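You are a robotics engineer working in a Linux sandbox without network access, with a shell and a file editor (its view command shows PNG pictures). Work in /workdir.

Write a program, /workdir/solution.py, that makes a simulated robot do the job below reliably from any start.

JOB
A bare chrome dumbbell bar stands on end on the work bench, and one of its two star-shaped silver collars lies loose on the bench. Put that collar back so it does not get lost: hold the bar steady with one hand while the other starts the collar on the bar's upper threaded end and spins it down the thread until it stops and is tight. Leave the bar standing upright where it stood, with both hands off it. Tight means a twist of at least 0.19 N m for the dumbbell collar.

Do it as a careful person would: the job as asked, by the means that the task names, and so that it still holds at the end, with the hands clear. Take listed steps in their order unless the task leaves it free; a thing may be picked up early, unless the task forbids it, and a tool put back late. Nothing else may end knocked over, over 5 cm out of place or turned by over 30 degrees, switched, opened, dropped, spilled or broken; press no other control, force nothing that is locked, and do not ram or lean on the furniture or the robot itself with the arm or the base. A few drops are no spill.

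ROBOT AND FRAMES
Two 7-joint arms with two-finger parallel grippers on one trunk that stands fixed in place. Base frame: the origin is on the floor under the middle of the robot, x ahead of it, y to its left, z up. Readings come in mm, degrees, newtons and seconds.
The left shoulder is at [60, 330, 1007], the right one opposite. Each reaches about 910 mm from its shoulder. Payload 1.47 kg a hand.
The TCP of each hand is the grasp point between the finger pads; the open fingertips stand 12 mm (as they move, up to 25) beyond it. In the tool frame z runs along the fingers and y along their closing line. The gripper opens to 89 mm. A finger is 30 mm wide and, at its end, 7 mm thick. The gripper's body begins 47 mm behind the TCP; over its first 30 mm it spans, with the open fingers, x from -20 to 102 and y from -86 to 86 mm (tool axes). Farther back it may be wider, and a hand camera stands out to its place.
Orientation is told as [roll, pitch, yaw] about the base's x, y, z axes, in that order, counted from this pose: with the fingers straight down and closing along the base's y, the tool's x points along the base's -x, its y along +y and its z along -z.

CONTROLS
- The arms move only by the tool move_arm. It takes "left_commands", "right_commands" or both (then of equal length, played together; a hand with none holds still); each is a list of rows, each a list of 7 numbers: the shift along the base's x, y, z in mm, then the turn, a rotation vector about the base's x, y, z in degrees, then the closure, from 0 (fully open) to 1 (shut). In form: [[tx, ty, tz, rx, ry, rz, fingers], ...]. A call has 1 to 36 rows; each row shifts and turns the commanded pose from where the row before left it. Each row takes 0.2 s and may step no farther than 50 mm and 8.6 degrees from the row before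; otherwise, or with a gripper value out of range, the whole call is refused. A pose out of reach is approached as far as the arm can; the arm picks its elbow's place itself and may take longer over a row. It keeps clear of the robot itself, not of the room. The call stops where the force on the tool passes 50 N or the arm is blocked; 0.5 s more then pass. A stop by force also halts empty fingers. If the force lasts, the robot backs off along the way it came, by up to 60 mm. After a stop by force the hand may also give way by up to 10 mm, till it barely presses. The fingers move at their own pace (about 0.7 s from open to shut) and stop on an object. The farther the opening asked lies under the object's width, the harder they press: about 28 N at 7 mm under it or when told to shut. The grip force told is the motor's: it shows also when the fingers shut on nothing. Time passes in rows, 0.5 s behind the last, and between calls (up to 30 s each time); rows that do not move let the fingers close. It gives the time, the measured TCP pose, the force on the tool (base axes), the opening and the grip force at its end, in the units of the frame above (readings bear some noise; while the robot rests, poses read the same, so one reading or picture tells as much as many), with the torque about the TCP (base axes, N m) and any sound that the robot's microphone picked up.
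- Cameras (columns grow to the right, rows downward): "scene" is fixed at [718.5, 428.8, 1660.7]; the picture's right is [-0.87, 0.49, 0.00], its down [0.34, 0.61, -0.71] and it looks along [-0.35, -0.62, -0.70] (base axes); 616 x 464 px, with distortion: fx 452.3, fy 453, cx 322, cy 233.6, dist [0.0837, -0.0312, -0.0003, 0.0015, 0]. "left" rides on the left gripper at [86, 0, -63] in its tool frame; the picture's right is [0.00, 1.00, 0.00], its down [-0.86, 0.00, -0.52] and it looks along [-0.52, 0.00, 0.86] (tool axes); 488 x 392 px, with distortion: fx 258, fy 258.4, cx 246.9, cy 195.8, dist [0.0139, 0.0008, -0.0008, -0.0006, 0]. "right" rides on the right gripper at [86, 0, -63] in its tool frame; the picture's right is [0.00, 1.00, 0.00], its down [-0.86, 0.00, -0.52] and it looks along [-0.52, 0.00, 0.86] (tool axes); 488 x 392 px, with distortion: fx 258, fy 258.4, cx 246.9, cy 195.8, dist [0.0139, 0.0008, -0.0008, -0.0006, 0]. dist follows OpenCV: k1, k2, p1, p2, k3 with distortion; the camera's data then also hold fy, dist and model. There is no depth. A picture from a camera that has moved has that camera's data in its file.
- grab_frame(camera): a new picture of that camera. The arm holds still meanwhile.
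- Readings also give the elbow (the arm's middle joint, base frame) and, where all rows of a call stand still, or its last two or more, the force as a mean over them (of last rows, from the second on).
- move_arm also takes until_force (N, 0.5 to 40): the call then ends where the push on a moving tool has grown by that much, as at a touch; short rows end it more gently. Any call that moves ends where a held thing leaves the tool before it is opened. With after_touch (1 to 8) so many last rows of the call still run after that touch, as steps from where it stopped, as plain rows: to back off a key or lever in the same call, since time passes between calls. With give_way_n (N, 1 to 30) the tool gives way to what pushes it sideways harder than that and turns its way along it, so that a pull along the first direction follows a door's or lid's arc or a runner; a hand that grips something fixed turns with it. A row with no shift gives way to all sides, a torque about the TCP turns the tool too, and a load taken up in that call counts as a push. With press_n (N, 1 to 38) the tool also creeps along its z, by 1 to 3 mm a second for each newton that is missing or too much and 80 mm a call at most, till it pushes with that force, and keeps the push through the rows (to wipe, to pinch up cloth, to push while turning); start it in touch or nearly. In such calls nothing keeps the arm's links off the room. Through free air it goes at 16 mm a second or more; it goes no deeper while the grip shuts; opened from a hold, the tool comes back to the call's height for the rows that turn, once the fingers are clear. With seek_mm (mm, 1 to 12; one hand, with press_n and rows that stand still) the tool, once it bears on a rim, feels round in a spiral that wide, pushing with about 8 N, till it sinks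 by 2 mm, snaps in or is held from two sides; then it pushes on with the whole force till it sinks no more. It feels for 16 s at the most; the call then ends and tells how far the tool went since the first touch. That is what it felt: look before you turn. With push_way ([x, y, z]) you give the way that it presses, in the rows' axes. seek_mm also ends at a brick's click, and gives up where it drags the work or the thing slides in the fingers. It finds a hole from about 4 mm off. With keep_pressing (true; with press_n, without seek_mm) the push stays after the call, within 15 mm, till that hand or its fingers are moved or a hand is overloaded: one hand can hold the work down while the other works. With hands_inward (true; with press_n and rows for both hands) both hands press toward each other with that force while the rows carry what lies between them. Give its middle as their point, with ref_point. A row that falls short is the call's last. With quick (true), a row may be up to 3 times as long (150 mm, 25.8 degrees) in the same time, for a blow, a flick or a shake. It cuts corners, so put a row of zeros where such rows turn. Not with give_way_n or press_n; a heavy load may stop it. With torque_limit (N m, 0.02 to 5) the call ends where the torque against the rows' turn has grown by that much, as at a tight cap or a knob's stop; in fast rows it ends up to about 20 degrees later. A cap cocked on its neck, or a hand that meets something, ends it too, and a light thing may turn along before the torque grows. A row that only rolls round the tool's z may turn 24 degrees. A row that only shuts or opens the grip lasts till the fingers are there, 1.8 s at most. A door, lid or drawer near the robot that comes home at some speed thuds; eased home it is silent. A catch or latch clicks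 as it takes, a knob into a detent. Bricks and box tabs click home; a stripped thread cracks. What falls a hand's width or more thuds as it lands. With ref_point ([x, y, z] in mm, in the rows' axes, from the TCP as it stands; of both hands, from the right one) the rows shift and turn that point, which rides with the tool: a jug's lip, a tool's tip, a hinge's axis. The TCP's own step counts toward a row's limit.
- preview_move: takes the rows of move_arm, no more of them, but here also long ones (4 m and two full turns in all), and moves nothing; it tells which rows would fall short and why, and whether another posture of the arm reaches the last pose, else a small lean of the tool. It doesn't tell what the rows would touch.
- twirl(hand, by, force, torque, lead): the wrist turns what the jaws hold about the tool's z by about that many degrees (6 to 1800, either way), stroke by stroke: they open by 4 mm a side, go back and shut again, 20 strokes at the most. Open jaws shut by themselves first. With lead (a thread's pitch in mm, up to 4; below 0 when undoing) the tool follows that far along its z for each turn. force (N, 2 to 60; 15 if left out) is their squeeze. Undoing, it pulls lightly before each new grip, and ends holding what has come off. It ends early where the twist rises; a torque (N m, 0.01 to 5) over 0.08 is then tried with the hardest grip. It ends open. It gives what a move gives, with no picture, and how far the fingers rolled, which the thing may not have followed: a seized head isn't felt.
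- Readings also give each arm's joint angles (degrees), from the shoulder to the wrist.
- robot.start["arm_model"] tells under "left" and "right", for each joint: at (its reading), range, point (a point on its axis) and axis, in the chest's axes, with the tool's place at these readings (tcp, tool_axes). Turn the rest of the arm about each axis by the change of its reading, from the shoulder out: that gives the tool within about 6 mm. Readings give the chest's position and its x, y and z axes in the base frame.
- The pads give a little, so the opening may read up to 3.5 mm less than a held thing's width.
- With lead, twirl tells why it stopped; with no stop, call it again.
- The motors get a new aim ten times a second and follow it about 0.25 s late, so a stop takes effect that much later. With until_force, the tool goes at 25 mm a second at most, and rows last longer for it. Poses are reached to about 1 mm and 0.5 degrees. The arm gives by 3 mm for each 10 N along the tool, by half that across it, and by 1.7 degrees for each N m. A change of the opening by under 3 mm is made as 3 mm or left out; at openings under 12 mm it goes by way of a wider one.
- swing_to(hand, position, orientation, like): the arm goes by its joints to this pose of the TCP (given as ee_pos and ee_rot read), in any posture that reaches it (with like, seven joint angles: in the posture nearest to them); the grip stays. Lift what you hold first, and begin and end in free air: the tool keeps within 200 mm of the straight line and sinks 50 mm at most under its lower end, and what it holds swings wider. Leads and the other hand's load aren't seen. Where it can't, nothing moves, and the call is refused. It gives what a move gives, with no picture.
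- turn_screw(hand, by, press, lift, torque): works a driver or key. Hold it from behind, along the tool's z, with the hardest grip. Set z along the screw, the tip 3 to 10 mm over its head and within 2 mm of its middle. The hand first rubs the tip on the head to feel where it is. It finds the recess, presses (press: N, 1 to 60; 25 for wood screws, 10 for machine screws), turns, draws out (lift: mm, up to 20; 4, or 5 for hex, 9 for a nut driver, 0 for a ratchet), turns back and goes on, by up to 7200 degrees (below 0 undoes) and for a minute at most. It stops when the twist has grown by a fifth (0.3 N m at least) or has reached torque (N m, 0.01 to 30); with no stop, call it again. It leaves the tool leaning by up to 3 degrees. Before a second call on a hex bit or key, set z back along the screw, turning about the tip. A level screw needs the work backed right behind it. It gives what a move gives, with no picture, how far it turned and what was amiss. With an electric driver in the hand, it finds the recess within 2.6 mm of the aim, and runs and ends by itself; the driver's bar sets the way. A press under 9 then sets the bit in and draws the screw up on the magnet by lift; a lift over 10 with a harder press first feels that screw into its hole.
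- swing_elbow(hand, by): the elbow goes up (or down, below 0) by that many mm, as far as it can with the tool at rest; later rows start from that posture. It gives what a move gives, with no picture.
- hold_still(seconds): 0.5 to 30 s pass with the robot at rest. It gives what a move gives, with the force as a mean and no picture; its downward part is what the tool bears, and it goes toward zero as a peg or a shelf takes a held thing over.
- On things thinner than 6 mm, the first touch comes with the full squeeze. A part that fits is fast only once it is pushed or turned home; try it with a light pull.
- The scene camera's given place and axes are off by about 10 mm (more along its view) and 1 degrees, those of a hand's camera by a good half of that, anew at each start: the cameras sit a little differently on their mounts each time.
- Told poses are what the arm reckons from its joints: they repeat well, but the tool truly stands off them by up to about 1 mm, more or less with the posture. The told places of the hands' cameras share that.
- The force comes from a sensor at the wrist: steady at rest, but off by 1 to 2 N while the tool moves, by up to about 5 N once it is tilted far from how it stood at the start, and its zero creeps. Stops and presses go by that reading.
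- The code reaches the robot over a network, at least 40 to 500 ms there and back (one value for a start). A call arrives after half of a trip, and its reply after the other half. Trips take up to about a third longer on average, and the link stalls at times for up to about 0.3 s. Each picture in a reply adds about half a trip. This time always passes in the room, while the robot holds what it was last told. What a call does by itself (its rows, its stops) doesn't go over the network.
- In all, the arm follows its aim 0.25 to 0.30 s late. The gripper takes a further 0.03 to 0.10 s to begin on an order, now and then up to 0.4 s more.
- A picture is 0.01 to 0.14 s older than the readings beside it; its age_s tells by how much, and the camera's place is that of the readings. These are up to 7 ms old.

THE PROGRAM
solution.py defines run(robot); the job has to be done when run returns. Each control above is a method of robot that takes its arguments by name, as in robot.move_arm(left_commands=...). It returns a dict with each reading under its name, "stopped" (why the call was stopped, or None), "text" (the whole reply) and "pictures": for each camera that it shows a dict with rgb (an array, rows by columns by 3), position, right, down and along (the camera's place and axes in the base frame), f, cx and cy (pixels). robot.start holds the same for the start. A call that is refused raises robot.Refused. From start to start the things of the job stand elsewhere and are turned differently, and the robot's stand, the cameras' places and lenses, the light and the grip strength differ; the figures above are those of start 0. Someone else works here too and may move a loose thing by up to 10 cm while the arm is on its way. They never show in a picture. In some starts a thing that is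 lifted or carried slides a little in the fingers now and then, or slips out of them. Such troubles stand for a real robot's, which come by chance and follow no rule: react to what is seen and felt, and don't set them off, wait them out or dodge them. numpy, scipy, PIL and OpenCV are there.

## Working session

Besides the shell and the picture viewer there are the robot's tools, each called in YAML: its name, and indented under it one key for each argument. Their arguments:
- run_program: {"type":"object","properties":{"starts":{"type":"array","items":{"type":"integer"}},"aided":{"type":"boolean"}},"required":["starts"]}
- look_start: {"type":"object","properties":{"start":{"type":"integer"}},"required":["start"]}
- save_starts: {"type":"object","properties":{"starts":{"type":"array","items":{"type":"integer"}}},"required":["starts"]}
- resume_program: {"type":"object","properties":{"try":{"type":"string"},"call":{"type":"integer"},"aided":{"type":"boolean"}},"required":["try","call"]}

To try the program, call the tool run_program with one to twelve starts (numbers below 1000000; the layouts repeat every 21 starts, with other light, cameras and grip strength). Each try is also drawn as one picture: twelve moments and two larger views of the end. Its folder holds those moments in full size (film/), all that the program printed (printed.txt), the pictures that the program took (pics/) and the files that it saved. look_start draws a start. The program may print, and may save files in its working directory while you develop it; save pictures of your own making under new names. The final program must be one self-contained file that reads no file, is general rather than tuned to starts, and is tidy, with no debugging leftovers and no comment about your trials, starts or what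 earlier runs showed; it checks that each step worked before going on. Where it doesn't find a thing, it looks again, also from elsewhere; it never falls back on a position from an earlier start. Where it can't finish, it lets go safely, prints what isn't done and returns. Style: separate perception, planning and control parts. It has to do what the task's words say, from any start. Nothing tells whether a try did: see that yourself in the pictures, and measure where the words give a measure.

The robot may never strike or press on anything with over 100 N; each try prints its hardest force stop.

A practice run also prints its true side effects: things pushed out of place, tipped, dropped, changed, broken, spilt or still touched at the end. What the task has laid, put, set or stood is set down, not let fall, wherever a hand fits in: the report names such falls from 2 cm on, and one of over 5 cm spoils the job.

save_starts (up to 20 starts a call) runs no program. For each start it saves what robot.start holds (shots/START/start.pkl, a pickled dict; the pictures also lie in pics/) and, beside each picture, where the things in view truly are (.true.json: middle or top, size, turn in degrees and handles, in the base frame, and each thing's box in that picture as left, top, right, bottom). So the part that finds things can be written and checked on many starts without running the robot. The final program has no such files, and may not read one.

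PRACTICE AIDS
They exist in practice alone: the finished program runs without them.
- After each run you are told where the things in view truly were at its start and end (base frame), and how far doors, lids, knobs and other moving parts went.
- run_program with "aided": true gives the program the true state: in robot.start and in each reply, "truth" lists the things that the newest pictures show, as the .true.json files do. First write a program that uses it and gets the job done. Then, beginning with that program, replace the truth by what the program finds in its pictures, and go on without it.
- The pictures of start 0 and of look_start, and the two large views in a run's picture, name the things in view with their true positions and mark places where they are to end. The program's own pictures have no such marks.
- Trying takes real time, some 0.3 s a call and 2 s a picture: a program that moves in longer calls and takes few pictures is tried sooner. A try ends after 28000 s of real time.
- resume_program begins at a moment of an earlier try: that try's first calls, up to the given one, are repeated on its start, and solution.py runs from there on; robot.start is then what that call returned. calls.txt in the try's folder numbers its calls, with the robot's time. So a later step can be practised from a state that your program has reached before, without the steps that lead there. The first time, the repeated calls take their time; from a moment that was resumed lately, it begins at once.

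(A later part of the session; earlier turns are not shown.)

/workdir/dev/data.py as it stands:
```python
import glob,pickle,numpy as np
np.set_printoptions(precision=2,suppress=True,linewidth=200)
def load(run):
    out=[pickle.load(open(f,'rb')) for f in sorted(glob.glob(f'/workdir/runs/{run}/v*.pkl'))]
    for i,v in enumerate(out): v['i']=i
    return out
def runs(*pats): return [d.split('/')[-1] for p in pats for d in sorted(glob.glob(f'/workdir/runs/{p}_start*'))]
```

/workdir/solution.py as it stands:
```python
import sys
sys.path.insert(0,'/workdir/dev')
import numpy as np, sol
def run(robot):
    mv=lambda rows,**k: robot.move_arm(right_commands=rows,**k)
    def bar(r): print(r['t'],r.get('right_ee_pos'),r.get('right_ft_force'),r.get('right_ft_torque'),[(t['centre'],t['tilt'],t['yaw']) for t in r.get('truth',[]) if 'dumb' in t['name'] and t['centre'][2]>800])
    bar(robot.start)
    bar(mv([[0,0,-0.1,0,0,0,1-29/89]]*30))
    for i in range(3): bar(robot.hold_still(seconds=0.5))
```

```bash
cd /workdir/dev; wc -l sol.py; sed -n 1,420p sol.py
```

```text
1139 sol.py
"""Screws the loose collar back onto the dumbbell bar that stands on the bench.

The right hand takes the bar and slides it, standing, to a spot that the left hand reaches from
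above. The left hand starts the collar on the thread, spins it down and tightens it. Then the
right hand slides the bar back. Units are mm, degrees, N and N m, in the base frame.
"""
import cv2
import numpy as np
from numpy.linalg import norm
from scipy.optimize import least_squares
from scipy.spatial.transform import Rotation

# The bench and the parts. All heights below are counted from the bench top.
BENCH_Z = 760.0
BENCH_AREA = (400, 1020, -480, 560)
BAR_LENGTH = 360.0
BAR_WIDTH = 25.0
FLANGES = ((102.5, 112.5), (247.5, 257.5))
COLLAR_WIDTH = 60.0
COLLAR_HEIGHT = 18.0
LEAD = 6.5 / 360        # of the thread, per degree
TIGHT = 0.19

# The robot.
SHOULDERS = {"left": np.array([60.0, 330.0]), "right": np.array([60.0, -330.0])}
WORK_RADIUS = 570.0     # from the left shoulder, where its hand still reaches over the bar's tip
UPRIGHT_RADIUS = 700.0  # likewise, where an upright hand still reaches the bench
LEANING_RADIUS = 830.0  # likewise, for a hand that leans outward
HOLD_RADIUS = 845.0     # from the right shoulder, where its hand still reaches the bar
FINGERS_DOWN = np.diag([-1.0, 1.0, -1.0])
CAMERA_IN_TOOL = np.array([86.0, 0.0, -63.0])
MAX_GAP = 89.0
FINGER_WIDTH = 30.0
FINGERTIP = 20.5        # beyond the TCP, when shut on the collar
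PALM = 47.0             # behind the TCP
STIFFNESS = 3.3         # N/mm, upward

UP = np.array([0.0, 0.0, 1.0])


class Trouble(Exception):
    """A step failed and trying again did not help."""


# ------------------------------------------------------------------------------------ geometry

def unit(v):
    return np.asarray(v, float) / norm(v)


def above(xy, height):
    return np.array([xy[0], xy[1], BENCH_Z + height])


def heading(angle):
    return np.stack([np.cos(np.radians(angle)), np.sin(np.radians(angle))], -1)


def bearing(v):
    return np.degrees(np.arctan2(v[..., 1], v[..., 0]))


def level(v):
    return np.array([v[0], v[1], 0.0])


def turn(axis, angle):
    return Rotation.from_rotvec(np.asarray(axis) * angle, degrees=True).as_matrix()


def tool_axes(x, z):
    return np.column_stack([x, np.cross(z, x), z])


def difference(pose, goal):
    """The shift and the turn that lead from one pose to another."""
    return np.r_[goal[0] - pose[0], Rotation.from_matrix(goal[1] @ pose[1].T).as_rotvec(degrees=True)]


def off_segment(point, start, end):
    """The distance of points from segments."""
    way = end - start
    share = np.clip(((point - start) * way).sum(-1) / ((way * way).sum(-1) + 1e-9), 0, 1)
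    return norm(start + share[..., None] * way - point, axis=-1)


def grid(area, cell):
    x0, x1, y0, y1 = area
    return np.dstack(np.meshgrid(np.arange(x0, x1, cell), np.arange(y0, y1, cell), indexing="ij")).astype(float)


def around(xy, reach):
    return xy[0] - reach, xy[0] + reach, xy[1] - reach, xy[1] + reach


# ---------------------------------------------------------------------------------- perception

def sample(image, pixels):
    return cv2.remap(image, pixels.astype(np.float32), None, cv2.INTER_LINEAR)


class View:
    """A picture of a hand camera. Its pose follows the camera's latest calibration."""

    def __init__(self, picture, camera):
        self.picture, self.camera, self.fields = picture, camera, {}
        rgb = picture["rgb"].astype(np.float32) + 10
        self.light = np.log(rgb.mean(axis=2))
        self.warmth = np.log(rgb[..., 0] / rgb[..., 2])
        self.told = Rotation.from_matrix(np.column_stack([picture[k] for k in ("right", "down", "along")])).as_matrix()
        self.lens = np.array([[picture["f"], 0, picture["cx"]], [0, picture["fy"], picture["cy"]], [0, 0, 1]])

    def pose(self, mount=None):
        mount = self.camera.mount if mount is None else mount
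        return self.picture["position"] + self.told @ mount[:3], self.told @ turn(mount[3:], 1)

    def project(self, points):
        origin, axes = self.pose()
        local = (points - origin) @ axes
        x, y = np.moveaxis(np.clip(local[..., :2] / np.maximum(local[..., 2:], 1.0), -2, 2), -1, 0)
        k1, k2, p1, p2, k3 = self.picture["dist"]
        r2 = x * x + y * y
        gain = 1 + r2 * (k1 + r2 * (k2 + r2 * k3))
        u = x * gain + 2 * p1 * x * y + p2 * (r2 + 2 * x * x)
        v = y * gain + p1 * (r2 + 2 * y * y) + 2 * p2 * x * y
        return np.stack([u, v, np.ones_like(u)], -1) @ self.lens[:2].T

    def rays(self, pixels):
        flat = cv2.undistortPoints(pixels[:, None], self.lens, np.array(self.picture["dist"]))[:, 0]
        rays = np.c_[flat, np.ones(len(flat))]
        return rays / norm(rays, axis=1, keepdims=True)

    def clear(self, pixels):
        """Which pixels lie in the picture and clear of the open fingers."""
        rows, columns = self.light.shape
        u, v = pixels[..., 0], pixels[..., 1]
        inside = (u > 1) & (u < columns - 2) & (v > 1) & (v < rows - 2)
        return inside & ((v < self.picture["cy"] + 36) | (np.abs(u - self.picture["cx"]) < 60))

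    def flat(self, cells, height):
        """The colour warmth of a level plane as seen from straight above, masked where unseen."""
        pixels = self.project(np.dstack([cells, np.full(cells.shape[:2], BENCH_Z + height)]))
        return np.ma.array(sample(self.warmth, pixels), mask=~self.clear(pixels))

    def behind(self, bar, cells):
        """Which cells of the bench the bar may hide."""
        return off_segment(bar, self.pose()[0][:2], cells) < 20

    def edges(self, blur, power):
        """Edge directions as doubled angles, so that dark and bright outlines count alike."""
        if (blur, power) not in self.fields:
            smooth = cv2.GaussianBlur(np.dstack([self.light, self.warmth]), (0, 0), blur)
            gy, gx = np.gradient(smooth * blur, axis=(0, 1))
            xx, yy, xy = (gx * gx).sum(2), (gy * gy).sum(2), (gx * gy).sum(2)
            strength = (xx + yy + 0.03 ** 2)[..., None] ** power
            self.fields[blur, power] = (np.dstack([yy - xx, -2 * xy]) / strength).astype(np.float32)
        return self.fields[blur, power]


class Camera:
    """A hand camera that learns how it sits on its mount from features seen in several views."""

    MOUNT_SPREAD = np.array([6, 6, 6, 0.6, 0.6, 0.6])
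    MOST_VIEWS = 7

    def __init__(self):
        self.mount, self.learnt, self.pairs = np.zeros(6), [], []

    def learn(self, view):
        if len(self.learnt) >= self.MOST_VIEWS:
            return
        grey = cv2.cvtColor(view.picture["rgb"], cv2.COLOR_RGB2GRAY)
        pixels = np.dstack(np.meshgrid(np.arange(grey.shape[1]), np.arange(grey.shape[0])))
        sift = cv2.SIFT_create(contrastThreshold=0.012, enable_precise_upscale=True)
        keys, marks = sift.detectAndCompute(grey, view.clear(pixels).astype(np.uint8))
        if len(keys) < 20:
            return
        rays = view.rays(np.array([key.pt for key in keys]))
        for other, other_rays, other_marks in self.learnt:
            nearest = cv2.BFMatcher().knnMatch(marks, other_marks, k=2)
            good = [a for a, b in nearest if a.distance < 0.78 * b.distance]
            if len(good) > 10 and norm(view.pose()[0] - other.pose()[0]) > 60:
                self.pairs.append((view, rays[[m.queryIdx for m in good]],
                                   other, other_rays[[m.trainIdx for m in good]]))
        self.learnt.append((view, rays, marks))
        for scale in (4, 1, 0.4):
            self.mount = least_squares(self.misses, self.mount, loss="cauchy", f_scale=scale).x

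    def misses(self, mount):
        """By how many pixels the rays of matched features fail to meet."""
        misses = [0.3 * mount / self.MOUNT_SPREAD]
        for one, one_rays, two, two_rays in self.pairs:
            (o1, a1), (o2, a2) = one.pose(mount), two.pose(mount)
            d1, d2 = one_rays @ a1.T, two_rays @ a2.T
            n1, n2 = np.cross(o2 - o1, d1), np.cross(o2 - o1, d2)
            misses.append(one.picture["f"] * (n1 * d2).sum(1) / np.sqrt((n1 * n1 + n2 * n2).sum(1)))
        return np.concatenate(misses)


# Outlines of upright round parts: rows of (height, radius, angle from the camera, is a flank).

def rim(height, radius, span=180, count=24):
    angles = np.linspace(-span, span, count, endpoint=False) + span / count
    return [(height, radius, angle, 0) for angle in np.radians(angles)]


def flanks(low, high):
    return [(height, BAR_WIDTH / 2 - 0.2, side, 1) for height in np.arange(low, high, 8.0) for side in (-1, 1)]


TIP_OUTLINE = np.array(rim(BAR_LENGTH, 10.3, count=48))
HUB_OUTLINE = np.array(rim(COLLAR_HEIGHT, 12.5, count=40) + rim(COLLAR_HEIGHT, 18))
BAR_OUTLINE = np.array(flanks(4, 50) + flanks(120, 235) + flanks(268, 358)
                       + rim(BAR_LENGTH, 10.3, count=12) + rim(0, 11, 80, 6)
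                       + [row for low, high in FLANGES for row in rim(high, 21, 140, 14) + rim(low, 21, 80, 6)])


def agreement(views, outline, spots, blur, power=1.0):
    """How well the edges in the views follow an outline that stands at each of the spots."""
    height, radius, angle, flank = outline.T
    total = seen = 0
    for view in views:
        to_eye = view.pose()[0][:2] - spots[:, None]
        graze = np.arccos(np.minimum(radius / (norm(to_eye, axis=-1) + 1e-6), 1))
        out = heading(bearing(to_eye) + np.degrees(angle * np.where(flank, graze, 1)))
        zero = np.zeros(out.shape[:2])
        points = np.dstack([spots[:, None] + radius[:, None] * out, zero + BENCH_Z + height])
        along = np.dstack([-out[..., 1] * (1 - flank), out[..., 0] * (1 - flank), zero + flank])
        pixels = view.project(points)
        du, dv = np.moveaxis(view.project(points + along) - pixels, -1, 0)
        field = sample(view.edges(blur, power), pixels)
        match = (field[..., 0] * (du * du - dv * dv) + field[..., 1] * 2 * du * dv) / (du * du + dv * dv + 1e-9)
        clear = view.clear(pixels)
        total, seen = total + (match * clear).sum(1), seen + clear.sum(1)
    return total / np.maximum(seen, 0.6 * len(outline) * len(views))


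def fit_outline(views, outline, area, cell, least):
    """The spot in the area where the outline fits best, or None if it agrees less than `least`."""
    spots = grid(area, cell).reshape(-1, 2)
    scores = [agreement(views, outline, part, 1.2) for part in np.array_split(spots, len(spots) // 3000 + 1)]
    spot = spots[np.argmax(np.concatenate(scores))]
    for step, blur, power in ((1.0, 1.0, 0.8), (0.3, 0.8, 0.7), (0.1, 0.8, 0.7)):
        spots = spot + step * grid((-3, 4, -3, 4), 1).reshape(-1, 2)
        spot = spots[np.argmax(agreement(views, outline, spots, blur, power))]
    score = agreement(views, outline, spot[None], 1.0)[0]
    DEBUG("fit", len(outline), spot, round(score, 2))
    return spot if score >= least else None


def find_bar(views, area):
    return fit_outline(views, BAR_OUTLINE, area, 4.0, least=0.3)


def find_tip(view, near):
    return fit_outline([view], TIP_OUTLINE, around(near, 14), 0.7, least=0.35)


def find_hub(view, near):
    return fit_outline([view], HUB_OUTLINE, around(near, 9), 1.0, least=0.5)


PATCH_CELL = 2.0


def grey_patches(views, cells, height, bar):
    """For each cell: how well a grey patch there stands out from the warm-coloured bench, and how starlike it is."""
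    mosaic = np.ma.median(np.ma.stack([view.flat(cells, height) for view in views]), axis=0)
    offsets = grid((-44, 45, -44, 45), PATCH_CELL)
    r, a = norm(offsets, axis=-1), np.radians(bearing(offsets))
    body, lobes, ring = (r > 13) & (r < 21), (r > 22) & (r < 29), (r > 35) & (r < 43)

    def mean(mask, weight=1.0, power=1):
        return cv2.filter2D(mosaic.filled(0) ** power, -1, (mask * weight / mask.sum()).astype(np.float32))

    sectors = np.sort([mean(ring & (np.cos(a - k * np.pi / 4) > 0.9)) for k in range(8)], axis=0)
    stands_out = np.clip(sectors[3] - mean(body), 0, 0.5) / (0.25 + sectors[6] - sectors[3])
    spread = np.sqrt(np.maximum(mean(lobes, power=2) - mean(lobes) ** 2, 0))
    six_pointed = np.hypot(mean(lobes, np.cos(6 * a)), mean(lobes, np.sin(6 * a))) / (0.1 + spread)
    in_view = cv2.erode(np.uint8(~np.ma.getmaskarray(mosaic)), np.uint8(r < 40), borderValue=0)
    off_the_bar = ~np.all([view.behind(bar, cells) for view in views], axis=0)
    return stands_out * in_view * off_the_bar, six_pointed


def best_cell(cells, score, least):
    best = np.unravel_index(np.argmax(score), score.shape)
    DEBUG("star", cells[best], round(float(score[best]), 3), round(float(score[norm(cells - cells[best], axis=-1) > 50].max()), 3))
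    return cells[best] if score[best] > least else None


def find_star(views, area, bar):
    """Where the collar lies flat on the bench, either way up, or None."""
    cells = grid(area, PATCH_CELL)
    stands_out, six_pointed = grey_patches(views, cells, 11, bar)
    return best_cell(cells, stands_out * six_pointed, least=0.3)


def find_stray(views, area, bar, bench):
    """Where something grey, like the collar on its rim, has turned up on what was bare bench, or None.

    Only the left arm's side of the bar counts, as the right arm covers the other.
    """
    cells = grid(area, PATCH_CELL)
    stands_out, _ = grey_patches(views, cells, 40, bar)
    ours = (cells[..., 1] > bar[1] - 20) & (norm(cells - bar, axis=-1) > 45)
    ours &= norm(cells - SHOULDERS["left"], axis=-1) < LEANING_RADIUS
    return best_cell(cells, stands_out * ours * np.minimum(bench.room(cells) / 45, 1), least=0.7)


class Bench:
    """A map of the bare bench top, told by its colour, with the bar and the collar left out."""

    CELL = 4.0

    def __init__(self, views, bar, collar):
        self.cells = grid(BENCH_AREA, self.CELL)
        to_collar = norm(self.cells - collar, axis=-1)
        near = (to_collar > 45) & (to_collar < 120)
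        bare = (to_collar < 45) | (norm(self.cells - bar, axis=-1) < 45)
        for view in views:
            flat = view.flat(self.cells, 0)
            if flat[near].count():
                bare |= (np.abs(flat - np.ma.median(flat[near])) < 0.36).filled(False) & ~view.behind(bar, self.cells)
        bare = np.pad(cv2.medianBlur(np.uint8(bare), 3), 1)
        self.distance = cv2.distanceTransform(bare, cv2.DIST_L2, 5)[1:-1, 1:-1] * self.CELL

    def room(self, spots):
        """How far spots are from the bench's edge and from the things that lie on it."""
        index = np.clip(np.rint((spots - self.cells[0, 0]) / self.CELL), 0, np.array(self.distance.shape) - 1)
        return self.distance[index[..., 0].astype(int), index[..., 1].astype(int)]


# ------------------------------------------------------------------------------------ planning

CRUISE_HEIGHT = 420.0   # where the fingers pass over the bar

# For each hand: a point to look at, and places of the camera with its roll.
SURVEY = {"left": ((720, 0, 800), [((480, 400, 1420), 0), ((440, 260, 1300), -55), ((500, 120, 1420), 45)]),
          "right": ((720, -100, 850), [((460, -430, 1420), 0), ((440, -260, 1300), 55), ((500, -120, 1420), -45)])}
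SURVEY_SHIFTS = [(0, 0, 0), (70, 0, 30), (30, 70, 0), (30, -70, 0)]


def outward(hand, point):
    return unit(level(point[:2] - SHOULDERS[hand]))


def view_pose(hand, eye, target, roll):
    """The tool pose that puts the camera at `eye`, with the target above the fingers in its picture."""
    sight = unit(target - eye)
    hint = UP + outward(hand, eye)
    top = turn(sight, roll) @ unit(hint - sight * (hint @ sight))
    axes = turn(np.cross(sight, top), 24) @ tool_axes(top, sight)
    return eye - axes @ CAMERA_IN_TOOL, axes


def hold_yaw(bar):
    """The way the right hand points at the bar: near bars from the side, which keeps the wrist well out."""
    reach = bar - SHOULDERS["right"]
    return bearing(reach) + np.interp(norm(reach, axis=-1), [480, 600, 780, 860], [68, 49, 32, 17])


def side_pose(bar, height, back=0.0, pitch=0.0):
    """The right hand, camera up, pointing at the bar from `back` mm away."""
    ahead = level(heading(hold_yaw(bar)))
    return above(bar, height) - back * ahead, turn(np.cross(UP, ahead), pitch) @ tool_axes(UP, ahead)


def top_pose(xy, height, yaw, lean=0.0):
    """The left hand pointing down. At yaw 0 its camera is on the far side; it leans outward."""
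    out = outward("left", xy)
    return above(xy, height), turn(np.cross(out, UP), lean) @ turn(UP, yaw) @ tool_axes(out, -UP)


def cruise_spot(xy, aside=0.0):
    """The spot toward xy (turned by `aside` about the shoulder) over which the left hand can cruise."""
    return SHOULDERS["left"] + (WORK_RADIUS - 10) * heading(bearing(xy - SHOULDERS["left"]) + aside)


def reach_lean(xy):
    return np.interp(norm(xy - SHOULDERS["left"]), [UPRIGHT_RADIUS, LEANING_RADIUS], [0, 33])


def elbow_room(bar, collar):
    """What the left arm, reaching down to the collar, has to spare from the bar and the hand on it."""
    back = -heading(hold_yaw(bar))
    return np.min([off_segment(bar + behind * back, SHOULDERS["left"], collar) - needed
                   for behind, needed in ((0, 145), (90, 185), (200, 160), (330, 160))], axis=0)


def choose_spots(bench, bar, collar):
    """Where the bar is to stand for the work and where the collar is to lie ready, well on the bench."""
    works = SHOULDERS["left"] + WORK_RADIUS * heading(np.arange(-50.0, 10.0))
    readies = np.concatenate([SHOULDERS["left"] + r * heading(np.arange(-35.0, 25.0)) for r in (600, 630, 660)])
    if abs(norm(bar - SHOULDERS["left"]) - WORK_RADIUS + 20) < 28:
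        works = np.vstack([works, bar])
    if 570 < norm(collar - SHOULDERS["left"]) < 675:
        readies = np.vstack([readies, collar])
    works = works[(bench.room(works) > 30) & (norm(works - SHOULDERS["right"], axis=1) < HOLD_RADIUS)][:, None]
    readies = readies[bench.room(readies) > 40][None]

    def merit(spots, now):
        way = norm(spots - now, axis=-1)
        return np.minimum(bench.room(spots), 100) - 0.1 * way - 10 * (way > 0)

    spare = elbow_room(works, readies) - np.where(norm(readies - collar, axis=-1) > 0, 15, 0)
    if not (spare > 0).any():
        raise Trouble("there is no room on the bench to work")
    merits = np.where(spare > 0, merit(works, bar) + merit(readies, collar), -np.inf)
    i, j = np.unravel_index(np.argmax(merits), merits.shape)
    return works[i, 0], readies[0, j]


def choose_parking(bench, bar, *collar_spots):
    """The nearest spot where the bar is out of the left arm's way to all the collar spots."""
    spots = bench.cells[::2, ::2].reshape(-1, 2)
    reach = norm(spots - SHOULDERS["right"], axis=1)
    fit = (bench.room(spots) > 50) & (reach > 480) & (reach < HOLD_RADIUS)
    for collar in collar_spots:
        fit &= elbow_room(spots, collar) > 20
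    if not fit.any():
```

```bash
cd /workdir/dev; sed -n 420,800p sol.py
```

```text
    if not fit.any():
        raise Trouble("there is no room to move the bar aside")
    return spots[fit][np.argmin(norm(spots[fit] - bar, axis=1))]


def choose_route(bench, start, goal, collar=None):
    """The corners of a short way over the bare bench, straight or with one bend."""
    vias = np.vstack([goal, bench.cells[::4, ::4].reshape(-1, 2)])
    reach = norm(vias - SHOULDERS["right"], axis=1)
    usable = (reach > 480) & (reach < HOLD_RADIUS)
    usable[0] = True
    vias = vias[usable]
    share = np.linspace(0, 1, 50)[:, None, None]
    path = np.concatenate([start + share * (vias - start), vias + share * (goal - vias)])
    room = bench.room(path)
    if collar is not None:
        room = np.minimum(room, norm(path - collar, axis=-1) - COLLAR_WIDTH / 2)
    length = norm(vias - start, axis=1) + norm(goal - vias, axis=1)
    wanted = min(40, room[0, 0], room[-1, 0]) - 5
    best = np.argmin(length + 30 * np.maximum(wanted - room.min(axis=0), 0) + (np.arange(len(vias)) > 0))
    return [vias[best], goal] if best else [goal]


class Kinematics:
    """An arm's joints, from the model that the robot tells at the start."""

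    def __init__(self, model, chest):
        self.zero = np.array(model["at"], float)
        self.limits = np.array(model["range"], float)
        self.points = np.array(model["point"]) + chest
        self.axes = np.array([unit(axis) for axis in model["axis"]])
        self.tcp = np.array(model["tcp"]) + chest
        self.tool = np.array(model["tool_axes"]).T

    def forward(self, joints):
        """The tool's pose, and a point on each joint's axis with that axis."""
        steps = Rotation.from_rotvec(self.axes * (joints - self.zero)[:, None], degrees=True).as_matrix()
        rot, shift, points, axes = np.eye(3), np.zeros(3), [], []
        for point, axis, step in zip(self.points, self.axes, steps):
            points.append(rot @ point + shift)
            axes.append(rot @ axis)
            shift = shift + rot @ (point - step @ point)
            rot = rot @ step
        return (rot @ self.tcp + shift, rot @ self.tool), np.array(points), np.array(axes)

    def solve(self, goal, like):
        """Joint angles near `like` that reach the pose."""
        joints, lever = np.array(like, float), 200.0
        for _ in range(80):
            pose, points, axes = self.forward(joints)
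            error = difference(pose, goal) * np.repeat([1, np.radians(lever)], 3)
            if norm(error) < 0.2:
                return joints
            jacobian = np.vstack([np.cross(axes, pose[0] - points).T, lever * axes.T])
            damped = jacobian @ jacobian.T + 100 * np.eye(6)
            step = jacobian.T @ np.linalg.solve(damped, error * min(1, 80 / norm(error)))
            joints = np.clip(joints + np.degrees(step), self.limits[:, 0] + 4, self.limits[:, 1] - 4)
        raise Trouble("a pose is out of reach")

    def sweep(self, joints, goal, like):
        """Tool steps that lead to the pose the way an even turn of all joints would."""
        target = self.solve(goal, like)
        shares = np.linspace(0, 1, int(np.abs(target - joints).sum() / 4) + 2)
        poses = [self.forward(joints + share * (target - joints))[0] for share in shares]
        steps, last = [], poses[0]
        for before, pose in zip(poses, poses[1:]):
            step = difference(last, pose)
            if norm(step[:3]) > 35 or norm(step[3:]) > 8:
                steps.append(difference(last, before))
                last = before
        return steps + [difference(last, poses[-1])]


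# ------------------------------------------------------------------------------------- control

class Rig:
    """The robot, with its latest readings."""

    def __init__(self, robot):
        self.robot, self.readings = robot, robot.start

    def call(self, control, **arguments):
        self.readings = getattr(self.robot, control)(**arguments)
        return self.readings


class Arm:
    """Moves, grip and senses of one arm. Moves tell whether they ran to their end."""

    def __init__(self, rig, hand):
        self.rig, self.hand, self.closure, self.camera = rig, hand, 0.0, Camera()
        start = rig.robot.start
        self.kinematics = Kinematics(start["arm_model"][hand], np.array(start["chest position"]))

    def read(self, key):
        return np.array(self.rig.readings[f"{self.hand}_{key}"], float)

    @property
    def pose(self):
        turned = Rotation.from_euler("xyz", self.read("ee_rot"), degrees=True).as_matrix()
        return self.read("ee_pos"), turned @ FINGERS_DOWN

    @property
    def xy(self):
        return self.read("ee_pos")[:2]

    @property
    def height(self):
        return self.read("ee_pos")[2] - BENCH_Z

    @property
    def gap(self):
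        return float(self.read("finger_gap"))

    def holds(self, width=None):
        """Whether the shut fingers hold something, or something of the given width."""
        return self.closure == 1 and (self.gap > 8 if width is None else abs(self.gap + 1 - width) < 4)

    def force(self):
        self.rig.call("hold_still", seconds=0.5)
        return self.read("mean force")

    def torque(self):
        """The lasting torque about the vertical."""
        return np.mean([self.rig.call("hold_still", seconds=0.5)[f"{self.hand}_ft_torque"][2] for _ in range(4)])

    def look(self, calibrate=False):
        view = View(self.rig.robot.grab_frame(camera=self.hand)["pictures"][self.hand], self.camera)
        if calibrate:
            self.camera.learn(view)
        return view

    def play(self, steps, **options):
        """Runs the steps. A stop that neither the options nor a held thing explain is a collision."""
        rows = [[*map(float, step), self.closure] for step in steps]
        for i in range(0, len(rows), 36):
            if self.rig.call("move_arm", **{f"{self.hand}_commands": rows[i:i + 36]}, **options)["stopped"]:
                if not options and self.closure < 1:
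                    raise Trouble(f"the {self.hand} hand ran into something")
                return False
        return True

    def grip(self, gap):
        self.closure = 1 - gap / MAX_GAP
        self.play([np.zeros(6)])

    def step(self, move, pace=30.0, **options):
        """A straight shift and turn, at up to `pace` mm a row."""
        count = int(np.ceil(max(norm(move[:3]) / pace, norm(move[3:]) / 8, 1)))
        return self.play([np.divide(move, count)] * count, **options)

    def lift(self, by, pace=30.0, **options):
        return self.step([0, 0, by, 0, 0, 0], pace, **options)

    def go(self, position, axes=None, pace=30.0, **options):
        goal = position, self.pose[1] if axes is None else axes
        if not self.step(difference(self.pose, goal), pace, **options):
            return False
        miss = difference(self.pose, goal)
        if norm(miss[:3]) > 10 or norm(miss[3:]) > 5:
            raise Trouble(f"the {self.hand} hand fell short of a pose")
        return True

    def place(self, position, axes=None, pace=30.0):
        """Goes to a pose and takes out what is left of the miss."""
        for _ in range(3):
            if not self.go(position, axes, pace) or norm(self.pose[0] - position) < 0.8:
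                break

    def unfold(self, goal, like):
        """A long move through free air into a posture like the given one, facing the goal."""
        facing = bearing(goal[0][:2] - SHOULDERS[self.hand]) * (1 if self.hand == "right" else -1)
        self.play(self.kinematics.sweep(self.read("joint angles"), goal, np.add(like, np.eye(7)[0] * facing)))
        self.go(*goal)

    def survey(self, shift):
        """Pictures of the whole bench from three places."""
        target, eyes = SURVEY[self.hand]
        poses = [view_pose(self.hand, np.add(eye, shift), np.add(target, shift), roll) for eye, roll in eyes]
        self.unfold(poses[0], like=(0, -20, 0, 90, 10, 70, 0))
        views = [self.look(calibrate=True)]
        for pose in poses[1:]:
            self.go(*pose)
            views.append(self.look(calibrate=True))
        if self.hand == "left":
            self.go(*poses[0])
        return views


class Holder:
    """The right hand. It holds the bar steady and slides it.

    The bar is heavier than the hand's payload, so it is never lifted: the fingers take most of
    its weight under the upper flange, and its foot stays on the bench.
    """

    STEADY_HEIGHT = 155.0
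    HOOK_HEIGHT = FLANGES[1][0] - FINGER_WIDTH / 2
    APPROACH = ((260, 180, 10), (215, 80, 0))     # height, distance and pitch of each look
    LOOSE = BAR_WIDTH + 6
    LOAD = 12.0
    MOST_DRAG = 5.0

    def __init__(self, rig):
        self.arm = Arm(rig, "right")
        self.at_bar, self.unloaded, self.creep = False, None, 0.0

    @property
    def bar(self):
        return self.arm.xy

    def face(self, bar):
        self.arm.unfold(side_pose(bar, 470, 180, 10), like=(-15, 5, -15, 105, 80, 85, -105))

    def take(self, bar):
        """Closes in on the bar, looking again on the way. Tells whether it holds the bar."""
        for _ in range(4):
            for height, back, pitch in self.APPROACH:
                self.arm.go(*side_pose(bar, height, back, pitch))
                before, bar = bar, find_bar([self.arm.look(calibrate=back > 100)], around(bar, 130))
                if bar is None or norm(bar - before) > 15:
                    break
            else:
                if self.grasp(bar):
                    return True
                back = 0
            self.back_off(180 - back)
            if bar is None:
                break
        self.arm.go(above(self.arm.xy, 470))
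        return False

    def grasp(self, bar):
        """Reaches round the bar and shuts the fingers on it. Opens again if it is not there."""
        self.arm.go(*side_pose(bar, self.APPROACH[-1][0]), pace=15)
        self.arm.grip(self.LOOSE + 2)
        self.arm.go(above(bar, self.STEADY_HEIGHT), pace=10)
        self.arm.grip(0)
        self.at_bar, self.creep = self.arm.holds(BAR_WIDTH), 0.0
        if not self.at_bar:
            self.arm.grip(MAX_GAP)
        return self.at_bar

    def back_off(self, by):
        self.arm.go(self.arm.pose[0] - by * unit(level(self.arm.pose[1][:, 2])), pace=15)

    def shut(self):
        self.arm.grip(0)
        if not self.arm.holds(BAR_WIDTH):
            raise Trouble("the bar is not between the fingers")

    def steady(self):
        """From a loose grip, takes the bar low on its handle, out of the other hand's way."""
        self.arm.go(above(self.bar, self.STEADY_HEIGHT), pace=10)
        self.shut()

    def note_creep(self, seen):
        """Each grip lets the bar creep along the fingers. From where it was seen, the next grip makes up for that."""
        ahead = self.arm.pose[1][:2, 2]
        self.creep = ahead * ((seen - self.bar) @ ahead)

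    def hook(self):
        self.arm.grip(self.LOOSE)
        self.arm.go(above(self.bar + self.creep, self.HOOK_HEIGHT - 3), pace=10)
        self.creep = 0.0
        unloaded = self.arm.force()
        if self.arm.lift(10, pace=0.7, until_force=2.5):
            raise Trouble("the bar's flange was not felt")
        self.shut()
        self.unloaded = unloaded

    def bear(self, load):
        for _ in range(6):
            missing = load - (self.unloaded - self.arm.force())[2]
            if abs(missing) < 0.8:
                break
            self.arm.lift(0.7 * missing / STIFFNESS, pace=1)

    def unhook(self):
        """Gives the weight back to the bench and lets the bar stand free between the fingers."""
        self.bear(0)
        self.unloaded = None
        self.arm.grip(self.LOOSE - 2)
        self.arm.lift(-4, pace=2)
        self.arm.force()

    def glide(self, goal):
        """Slides the hooked bar straight to the goal in gentle stretches, keeping the load even."""
        ease = np.sin(np.linspace(0, np.pi, 10)[1:-1])
        corners = np.linspace(self.bar, goal, int(norm(goal - self.bar) / 55) + 2)
        rise = drift = 0.0
        for start, end in zip(corners, corners[1:]):
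            move = np.r_[end - start, rise, 0, 0, hold_yaw(end) - hold_yaw(start)]
            ran = self.arm.play([move * share for share in ease / ease.sum()] + [np.zeros(6)] * 3)
            if not ran or not self.arm.holds(BAR_WIDTH):
                raise Trouble("the bar did not follow the hand")
            felt = self.unloaded - self.arm.read("mean force")
            DEBUG("felt", felt)
            if norm(felt[:2]) > self.MOST_DRAG:
                self.arm.step(np.r_[10 * unit(start - end), 0, 0, 0, 0], pace=2)
                raise Trouble("the bar's foot caught on something")
            sag = (self.LOAD - felt[2]) / STIFFNESS
            drift += 0.25 * sag
            rise = 0.5 * sag + drift

    def slide(self, route):
        """Moves the bar along the route and holds it steady at its end."""
        self.hook()
        self.bear(self.LOAD)
        for goal in route:
            self.glide(goal)
        self.unhook()
        self.steady()

    def release(self):
        """Leaves the bar standing and draws back from it."""
        if not self.at_bar:
            return
        self.at_bar = False
        if self.unloaded is not None:
            self.unhook()
        self.arm.grip(self.LOOSE)
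        self.arm.go(above(self.bar, self.APPROACH[-1][0]), pace=10)
        self.arm.grip(MAX_GAP)
        self.back_off(150)


class Fitter:
    """The left hand. It finds the collar, carries it and screws it on."""

    OPEN = COLLAR_WIDTH + 14
    GRIP_HEIGHT = FINGERTIP + 1.5     # of the TCP over the collar's underside
    START_YAW = 130.0
    STROKES = (50.0, 260.0)           # the shortest and the longest
    PALM_ON_TIP = BAR_LENGTH - PALM
    BACK_LEAN = -8.0
    PECKS = [np.zeros(2), *(2.0 * heading(np.arange(0.0, 360.0, 60.0)))]

    def __init__(self, rig):
        self.arm = Arm(rig, "left")
        self.taken_from = None

    @property
    def yaw(self):
        angle = bearing(self.arm.pose[1][:, 0]) - bearing(self.arm.xy - SHOULDERS["left"])
        return (angle + 180) % 360 - 180

    @property
    def advance(self):
        """How far the present stroke has taken the collar down the thread."""
        return (self.START_YAW - self.yaw) * LEAD

    def swivel(self, yaw):
        """Rolls the upright hand to a yaw, the way round that the wrist allows."""
        angle = yaw - self.yaw
        count = int(abs(angle) / 22) + 1
        self.arm.play([[0, 0, 0, 0, 0, angle / count]] * count)

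    def cruise(self, spot, yaw=90.0):
        """Rises clear of the bar, then moves over the spot."""
        if self.arm.height < CRUISE_HEIGHT - 10:
            self.arm.go(above(self.arm.xy, max(self.arm.height, 70)))
            self.arm.go(*top_pose(cruise_spot(self.arm.xy), CRUISE_HEIGHT, self.yaw))
        if abs(yaw - self.yaw) > 120:
            self.swivel(yaw)
        self.arm.go(*top_pose(spot, CRUISE_HEIGHT, yaw))

    def seek(self, near, bar, bench):
        """Looks for the collar from above, first near the given spot, then from elsewhere."""
        self.arm.grip(MAX_GAP)
        views = []
        for aside, yaw in ((3, 90), (-15, 90), (18, 90), (3, -90), (-15, -90), (-30, -90)):
            self.cruise(cruise_spot(near, aside), yaw)
            views.append(self.arm.look(calibrate=True))
            collar = find_star(views[-1:], BENCH_AREA, bar)
            if collar is not None:
                return collar
        collar = find_stray(views, BENCH_AREA, bar, bench)
        if collar is None:
            raise Trouble("the collar is nowhere to be seen on the bench")
        return collar
```

```bash
cd /workdir/dev; sed -n 800,1139p sol.py; cat mk.py stub.py rock.py
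```

```text
        return collar

    def close_in(self, collar, bar, bench, yaw):
        """Looks at the collar from close by. Gives its place (None if it is gone) and whether its hub is up."""
        self.cruise(cruise_spot(collar), yaw)
        self.arm.go(*top_pose(collar, 150, yaw, reach_lean(collar)))
        view, area = self.arm.look(calibrate=True), around(collar, 70)
        seen = find_star([view], area, bar)
        if seen is None:
            seen = find_stray([view], area, bar, bench)
        hub = None if seen is None else find_hub(view, seen)
        return (seen, False) if hub is None else (hub, True)

    def pinch(self, collar, yaw, lean=0.0, height=GRIP_HEIGHT):
        """Comes down round the collar and shuts the fingers. Tells whether they hold something."""
        height += FINGER_WIDTH / 2 * np.sin(np.radians(abs(lean)))
        self.arm.go(*top_pose(collar, min(self.arm.height, 90), yaw, lean))
        if not self.arm.go(above(collar, height), pace=5, until_force=6):
            return False
        self.arm.place(*top_pose(collar, height, yaw, lean))
        self.arm.grip(0)
        self.taken_from = self.arm.pose
        return self.arm.holds()

    def loosen(self):
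        self.taken_from = None
        self.arm.grip(min(self.arm.gap + 14 if self.arm.holds() else MAX_GAP, MAX_GAP))

    def let_go(self):
        self.loosen()
        self.arm.step(np.r_[-45 * self.arm.pose[1][:, 2], 0, 0, 0])

    def set_down(self, xy):
        """Lowers what the fingers still hold until it touches the bench, and opens."""
        self.arm.force()
        if self.arm.holds():
            position, axes = self.taken_from
            self.arm.go(np.r_[xy, position[2] + 16], axes)
            self.arm.lift(-20, pace=1, until_force=3)
        self.let_go()

    def move_collar(self, collar, goal, bar, bench):
        """Carries the collar low over the bench to the goal. Gives the spot to look for it next."""
        lean = reach_lean(collar)
        yaws = [0.0] if lean > 10 else [40.0, -50.0]
        seen, _ = self.close_in(collar, bar, bench, yaws[0])
        for yaw in [] if seen is None else yaws:
            if self.pinch(seen, yaw, lean):
                if self.arm.lift(16, pace=8) and self.arm.holds():
                    self.arm.go(above(goal, self.arm.height), pace=25)
                self.set_down(self.arm.xy)
                return self.arm.xy
            self.let_go()
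        return collar

    def tip_over(self, yaw, lean):
        """Leans the hand with the held collar and lowers that onto the bench."""
        if self.arm.go(above(self.arm.xy, 52), pace=8) and self.arm.go(*top_pose(self.arm.xy, 52, yaw, lean)):
            self.arm.go(above(self.arm.xy, 23), pace=1.5, until_force=3)

    def turn_over(self, collar):
        """Turns a collar that lies upside down up onto its rim, and one on its rim down onto a face."""
        stands = self.pinch(collar, 0, height=50)
        self.arm.grip(MAX_GAP)
        if not stands and self.pinch(collar, 0, self.BACK_LEAN):
            self.tip_over(0, self.BACK_LEAN + 84)
            self.loosen()
            position, axes = self.arm.pose
            collar = (position + (self.GRIP_HEIGHT - COLLAR_HEIGHT / 2) * axes[:, 2])[:2]
        if self.pinch(collar, 0, self.BACK_LEAN, height=36):
            by_rim = self.arm.holds(COLLAR_WIDTH)
            self.tip_over(*((0, self.BACK_LEAN + 60) if by_rim else (90, 32)))
        self.let_go()
        self.arm.go(*top_pose(self.arm.xy, 90, self.yaw))

    def measure_tip(self, bar):
        """The middle of the bar's tip. Errors of the camera cancel between views from opposite sides."""
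        seen = []
        self.arm.grip(MAX_GAP)
        for yaw in (self.START_YAW, self.START_YAW - 90, self.START_YAW - 180, self.START_YAW - 270):
            position, axes = top_pose(bar, BAR_LENGTH + 42, yaw)
            if not seen:
                self.cruise(cruise_spot(bar), yaw)
            self.swivel(yaw)
            self.arm.go(position - 20 * axes[:, 0], axes)
            seen.append(find_tip(self.arm.look(), bar))
        self.swivel(0)
        pairs = [(a + b) / 2 for a, b in zip(seen[:2], seen[2:]) if a is not None and b is not None]
        DEBUG("tip", pairs)
        if not pairs:
            raise Trouble("the bar's tip is not to be seen")
        return np.mean(pairs, axis=0)

    def pick_up(self, collar):
        """Pinches the collar twice, crosswise, which centres it between the fingers."""
        for yaw in (self.START_YAW - 90, self.START_YAW):
            held = self.pinch(collar, yaw) and self.arm.holds(COLLAR_WIDTH)
            collar = self.arm.xy
            if not held or yaw != self.START_YAW:
                self.let_go()
            if not held:
                return False
        return True

    def carry(self, *way):
        """Carries the collar past spots at given heights, as far as it stays in the fingers."""
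        for spot, height in way:
            if not self.arm.go(*top_pose(spot, height, self.START_YAW)) or not self.arm.holds(COLLAR_WIDTH):
                return

    def put_back(self):
        """Returns the collar, if it is still in the fingers, to where it was taken from."""
        spot = self.taken_from[0][:2]
        self.arm.force()
        if self.arm.holds() and self.arm.height > BAR_LENGTH:
            self.arm.go(above(self.arm.xy, CRUISE_HEIGHT - 10))
            self.arm.go(*top_pose(cruise_spot(spot), CRUISE_HEIGHT - 10, self.START_YAW))
        self.set_down(spot)

    def twist(self, angle, **options):
        """Turns clockwise and follows the thread down."""
        return self.arm.step([0, 0, -angle * LEAD, 0, 0, -angle], **options)

    def touch_tip(self, tip, depth):
        """Lowers the hand over the tip, by at most `depth` under a seated collar's place. Tells of a touch."""
        return not self.arm.go(above(tip, BAR_LENGTH + self.GRIP_HEIGHT - depth), pace=1, until_force=4)

    def regrip(self, tip):
        """Feels for a collar that slipped from the fingers right over the tip and may sit on it."""
        self.arm.grip(MAX_GAP)
        self.touch_tip(tip, 0)
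        self.arm.grip(0)
        return self.arm.holds(COLLAR_WIDTH)

    def start_thread(self, tip):
        """Sets the held collar on the tip and turns it until a light pull shows that it has caught."""
        hover = BAR_LENGTH + self.GRIP_HEIGHT + 18
        self.carry((self.arm.xy, 230), (cruise_spot(tip, 9), hover), (tip, hover))
        if norm(self.arm.xy - tip) > 30:
            return False
        for offset in self.PECKS:
            self.arm.place(*top_pose(tip + offset, hover, self.START_YAW))
            free = self.arm.force()
            if self.arm.holds(COLLAR_WIDTH) and not self.touch_tip(tip + offset, 8):
                return False
            DEBUG("touch", self.arm.pose[0])
            if not self.arm.holds(COLLAR_WIDTH) and not self.regrip(tip):
                return False
            hover = self.arm.height + 6
            self.twist(96)
            self.arm.lift(3, pace=1)
            pull = (free - self.arm.force())[2]
            DEBUG("pull", pull)
            if pull > 3:
                self.arm.lift(-3, pace=1)
                self.taken_from = None
                return True
            self.arm.lift(4)
        return False

    def grip_anew(self, tip, height, angle):
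        """Opens, rolls back and grips the collar with the TCP at about `height`, for a turn by `angle`.

        Low on the thread, the tip rises up to the palm, whose rubbing would pass for tightness.
        There the palm feels for the tip and rises by just what the turn will take.
        """
        clear = self.PALM_ON_TIP + 3
        for lower in (0, 3, 6):
            self.arm.grip(self.OPEN - 2)
            self.swivel(self.START_YAW)
            self.arm.place(*top_pose(tip, max(height - lower, clear), self.START_YAW), pace=3)
            if height - lower - angle * LEAD < clear:
                self.arm.go(above(tip, self.PALM_ON_TIP - 4), pace=0.5, until_force=2)
                self.arm.lift(angle * LEAD + 0.5 / (1 + lower))
            self.arm.grip(0)
            if self.arm.holds(COLLAR_WIDTH):
                return
        raise Trouble("the fingers missed the collar on the thread")

    def spin_down(self):
        """Spins the started collar down to its stop, stroke by stroke, and tightens it.

        The last strokes are short ones, as only the fingertips reach that far down.
        Gives the way that the collar went and the torque that it holds.
        """
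        tip, start = self.arm.xy, BAR_LENGTH + self.GRIP_HEIGHT - 1
        depth = self.advance
        while depth < BAR_LENGTH - FLANGES[1][1]:
            angle = np.clip((start - depth + 9 - self.PALM_ON_TIP) / LEAD, *self.STROKES)
            self.grip_anew(tip, start - depth, angle)
            free = self.twist(angle, torque_limit=0.17)
            depth += self.advance
            DEBUG("stroke", round(depth, 1), round(angle), free, self.arm.height)
            if not free:
                torque = self.tighten(tip, start - depth)
                if torque > TIGHT:
                    return depth, torque
                depth += self.advance
        raise Trouble("the collar does not come to a stop")

    def tighten(self, tip, height):
        """Turns on in small steps to well past tight. Gives the greatest torque that lasted."""
        step, aims = 4, [1.6 * TIGHT] * 4 + [1.25 * TIGHT] * 5
        self.arm.grip(self.OPEN - 2)
        slack, most = self.arm.torque(), 0.0
        self.grip_anew(tip, height, step * len(aims))
        for aim in aims:
            self.twist(step)
            most = max(most, self.arm.torque() - slack)
            DEBUG("torque", round(most, 2))
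            if most > aim:
                break
        return most

    def withdraw(self):
        """Lets go, with a loose collar set down first, and moves up and out of the way."""
        if self.taken_from is not None:
            self.put_back()
        self.arm.grip(self.OPEN)
        if FLANGES[1][1] < self.arm.height < BAR_LENGTH + 30:
            self.arm.go(above(self.arm.xy, BAR_LENGTH + 30))
        self.cruise(SHOULDERS["left"] + (WORK_RADIUS - 10) * heading(15.0))


# ------------------------------------------------------------------------------------- the job

class Job:
    ATTEMPTS = 30

    def __init__(self, robot):
        rig = Rig(robot)
        self.holder, self.fitter = Holder(rig), Fitter(rig)
        self.bench = self.collar = self.home = None

    def take_bar(self):
        """Surveys the bench and takes hold of the bar."""
        for shift in SURVEY_SHIFTS:
            views = self.fitter.arm.survey(shift) + self.holder.arm.survey(shift)
            bar = find_bar(views, BENCH_AREA)
            self.collar = None if bar is None else find_star(views, BENCH_AREA, bar)
            if self.collar is not None:
                self.bench = Bench(views, bar, self.collar)
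                self.holder.face(bar)
                if self.holder.take(bar):
                    self.home = self.holder.bar
                    return
        raise Trouble("the bar and the loose collar were not both found")

    def move_bar(self, goal):
        """Slides the bar to the goal. Where the hold on it goes wrong, takes it anew and goes on."""
        for _ in range(3):
            try:
                return self.holder.slide(choose_route(self.bench, self.holder.bar, goal, self.collar))
            except Trouble as trouble:
                print(f"Taking the bar anew: {trouble}.")
            bar = self.holder.bar
            self.holder.release()
            if not self.holder.take(bar):
                break
        raise Trouble("the bar could not be slid to its spot")

    def start_collar(self):
        """Brings bar and collar into the left hand's reach and starts the collar on the thread.

        Each round begins with a fresh look for the collar, which may have been moved or dropped.
        """
        holder, fitter, tip = self.holder, self.fitter, None
        fitter.arm.unfold(top_pose(cruise_spot(self.collar, 3), CRUISE_HEIGHT, 90), like=(0, 25, 0, 50, 0, 105, 90))
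        for _ in range(self.ATTEMPTS):
            self.collar = fitter.seek(self.collar, holder.bar, self.bench)
            work, ready = choose_spots(self.bench, holder.bar, self.collar)
            DEBUG("spots", self.collar, holder.bar, work, ready, self.bench.room(work), self.bench.room(ready))
            if norm(ready - self.collar) > 1:
                if min(elbow_room(holder.bar, self.collar), elbow_room(holder.bar, ready)) < 0:
                    self.move_bar(choose_parking(self.bench, holder.bar, self.collar, ready))
                    tip = None
                self.collar = fitter.move_collar(self.collar, ready, holder.bar, self.bench)
                continue
            if norm(work - holder.bar) > 1:
                self.move_bar(work)
                tip = None
            if tip is None:
                tip = fitter.measure_tip(holder.bar)
                holder.note_creep(tip)
            seen, hub_up = fitter.close_in(self.collar, holder.bar, self.bench, fitter.START_YAW - 90)
            if seen is None:
                continue
            if not hub_up:
                fitter.turn_over(seen)
            elif fitter.pick_up(seen):
                if fitter.start_thread(tip):
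                    self.collar = None
                    return
                if fitter.arm.holds(COLLAR_WIDTH):
                    tip = None
                fitter.put_back()
        raise Trouble("the collar could not be started on the thread")

    def fit_collar(self):
        self.take_bar()
        self.start_collar()
        depth, torque = self.fitter.spin_down()
        if depth < (BAR_LENGTH - FLANGES[1][1]) / 2:
            raise Trouble(f"the collar jammed only {depth:.0f} mm down the thread")
        print(f"The collar went {depth:.0f} mm down the thread and holds against {torque:.2f} N m.")

    def return_bar(self):
        """Slides the bar back and lets go of it, until it is seen to stand where it stood."""
        for _ in range(3):
            if not self.holder.at_bar:
                break
            if norm(self.holder.bar - self.home) > 3:
                self.move_bar(self.home)
            self.holder.release()
            bar = find_bar([self.holder.arm.look()], around(self.home, 130))
            if bar is not None and norm(bar - self.home) < 12:
                print(f"The bar stands {norm(bar - self.home):.0f} mm from where it stood.")
                return
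            self.holder.take(self.home if bar is None else bar)
        raise Trouble("the bar is not seen standing where it stood")


def attempt(step, aim, robot):
    try:
        step()
    except (Trouble, robot.Refused) as trouble:
        print(f"Not done: {aim} ({trouble}).")


def run(robot):
    job = Job(robot)
    attempt(job.fit_collar, "screwing the collar on tight", robot)
    if job.home is not None:
        attempt(job.fitter.withdraw, "clearing the left hand", robot)
        attempt(job.return_bar, "leaving the bar upright in its place", robot)
        attempt(job.holder.release, "clearing the right hand", robot)


def DEBUG(*a):
    pass
import re
s=open('/workdir/dev/sol.py').read()
s=s[:s.index('\n\ndef DEBUG')]
s=''.join(l for l in s.splitlines(True) if not l.strip().startswith('DEBUG('))
assert 'DEBUG' not in s
open('/workdir/solution.py','w').write(s)
print(len(s.splitlines()),'lines; longest',max(map(len,s.splitlines())))
import sys
sys.path.insert(0,'/workdir/dev')
import importlib, sol
from rec import Rec
def run(robot):
    rb=Rec(robot)
    sol.DEBUG=lambda *a: print('#',*a,file=rb.log,flush=True)
    sol.run(rb)
import sys,re,numpy as np,sol
from data import runs
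np.set_printoptions(precision=2,suppress=True,linewidth=200)
rows=[]
for run in runs(*sys.argv[1:]):
    L=open(f'/workdir/runs/{run}/log.txt').read().split('\n')
    ev=[];bar=None
    for l in L:
        m=re.match(r'(\d+) (\w+) .* r p=(\[.*?\]) F=(\[.*?\]) T=(\[.*?\]) gap=([\d.]+)',l)
        if m: ev.append(dict(n=int(m[1]),k=m[2],p=np.array(eval(m[3])),F=np.array(eval(m[4])),T=np.array(eval(m[5])),gap=float(m[6]),bar=bar))
        m=re.search(r"\('bar', (\[.*?\]), .*?, (\d+)\)",l)
        if m:
            bar=(np.array(eval(m[1])),int(m[2]))
            if ev and int(re.match(r'\d+',prev)[0])==ev[-1]['n']: ev[-1]['bar']=bar
        if re.match(r'\d+ ',l): prev=l
    for i in range(1,len(ev)-3):
        a,b=ev[i-1],ev[i]
        if 20<a['gap']<26 and 27<b['gap']<33 and a['bar']:
            h=sol.heading(sol.hold_yaw(a['p'][:2])); c=np.array([-h[1],h[0]])
            j=i
            while j<len(ev)-1 and ev[j]['gap']>27 and j<i+5: j+=1
            seq=[e['bar'] for e in ev[i-1:j]]
            al=[(s[0][:2]-seq[0][0][:2])@h for s in seq]; ac=[(s[0][:2]-seq[0][0][:2])@c for s in seq]
            kind='unhook' if a['p'][2]>960 else ('hook' if ev[i+1]['p'][2]>982 else 'release')
            rows.append((kind,max(np.abs(al)),run,a['n'],np.round(al).astype(int),np.round(ac).astype(int),[s[1] for s in seq]))
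for k in('unhook','hook','release'):
    r=sorted([x for x in rows if x[0]==k],key=lambda x:-x[1])
    print(k,len(r),'amplitude percentiles',np.percentile([x[1] for x in r],[25,50,75,90,97]))
    for x in r[:9]: print('  ',*x[2:])
```

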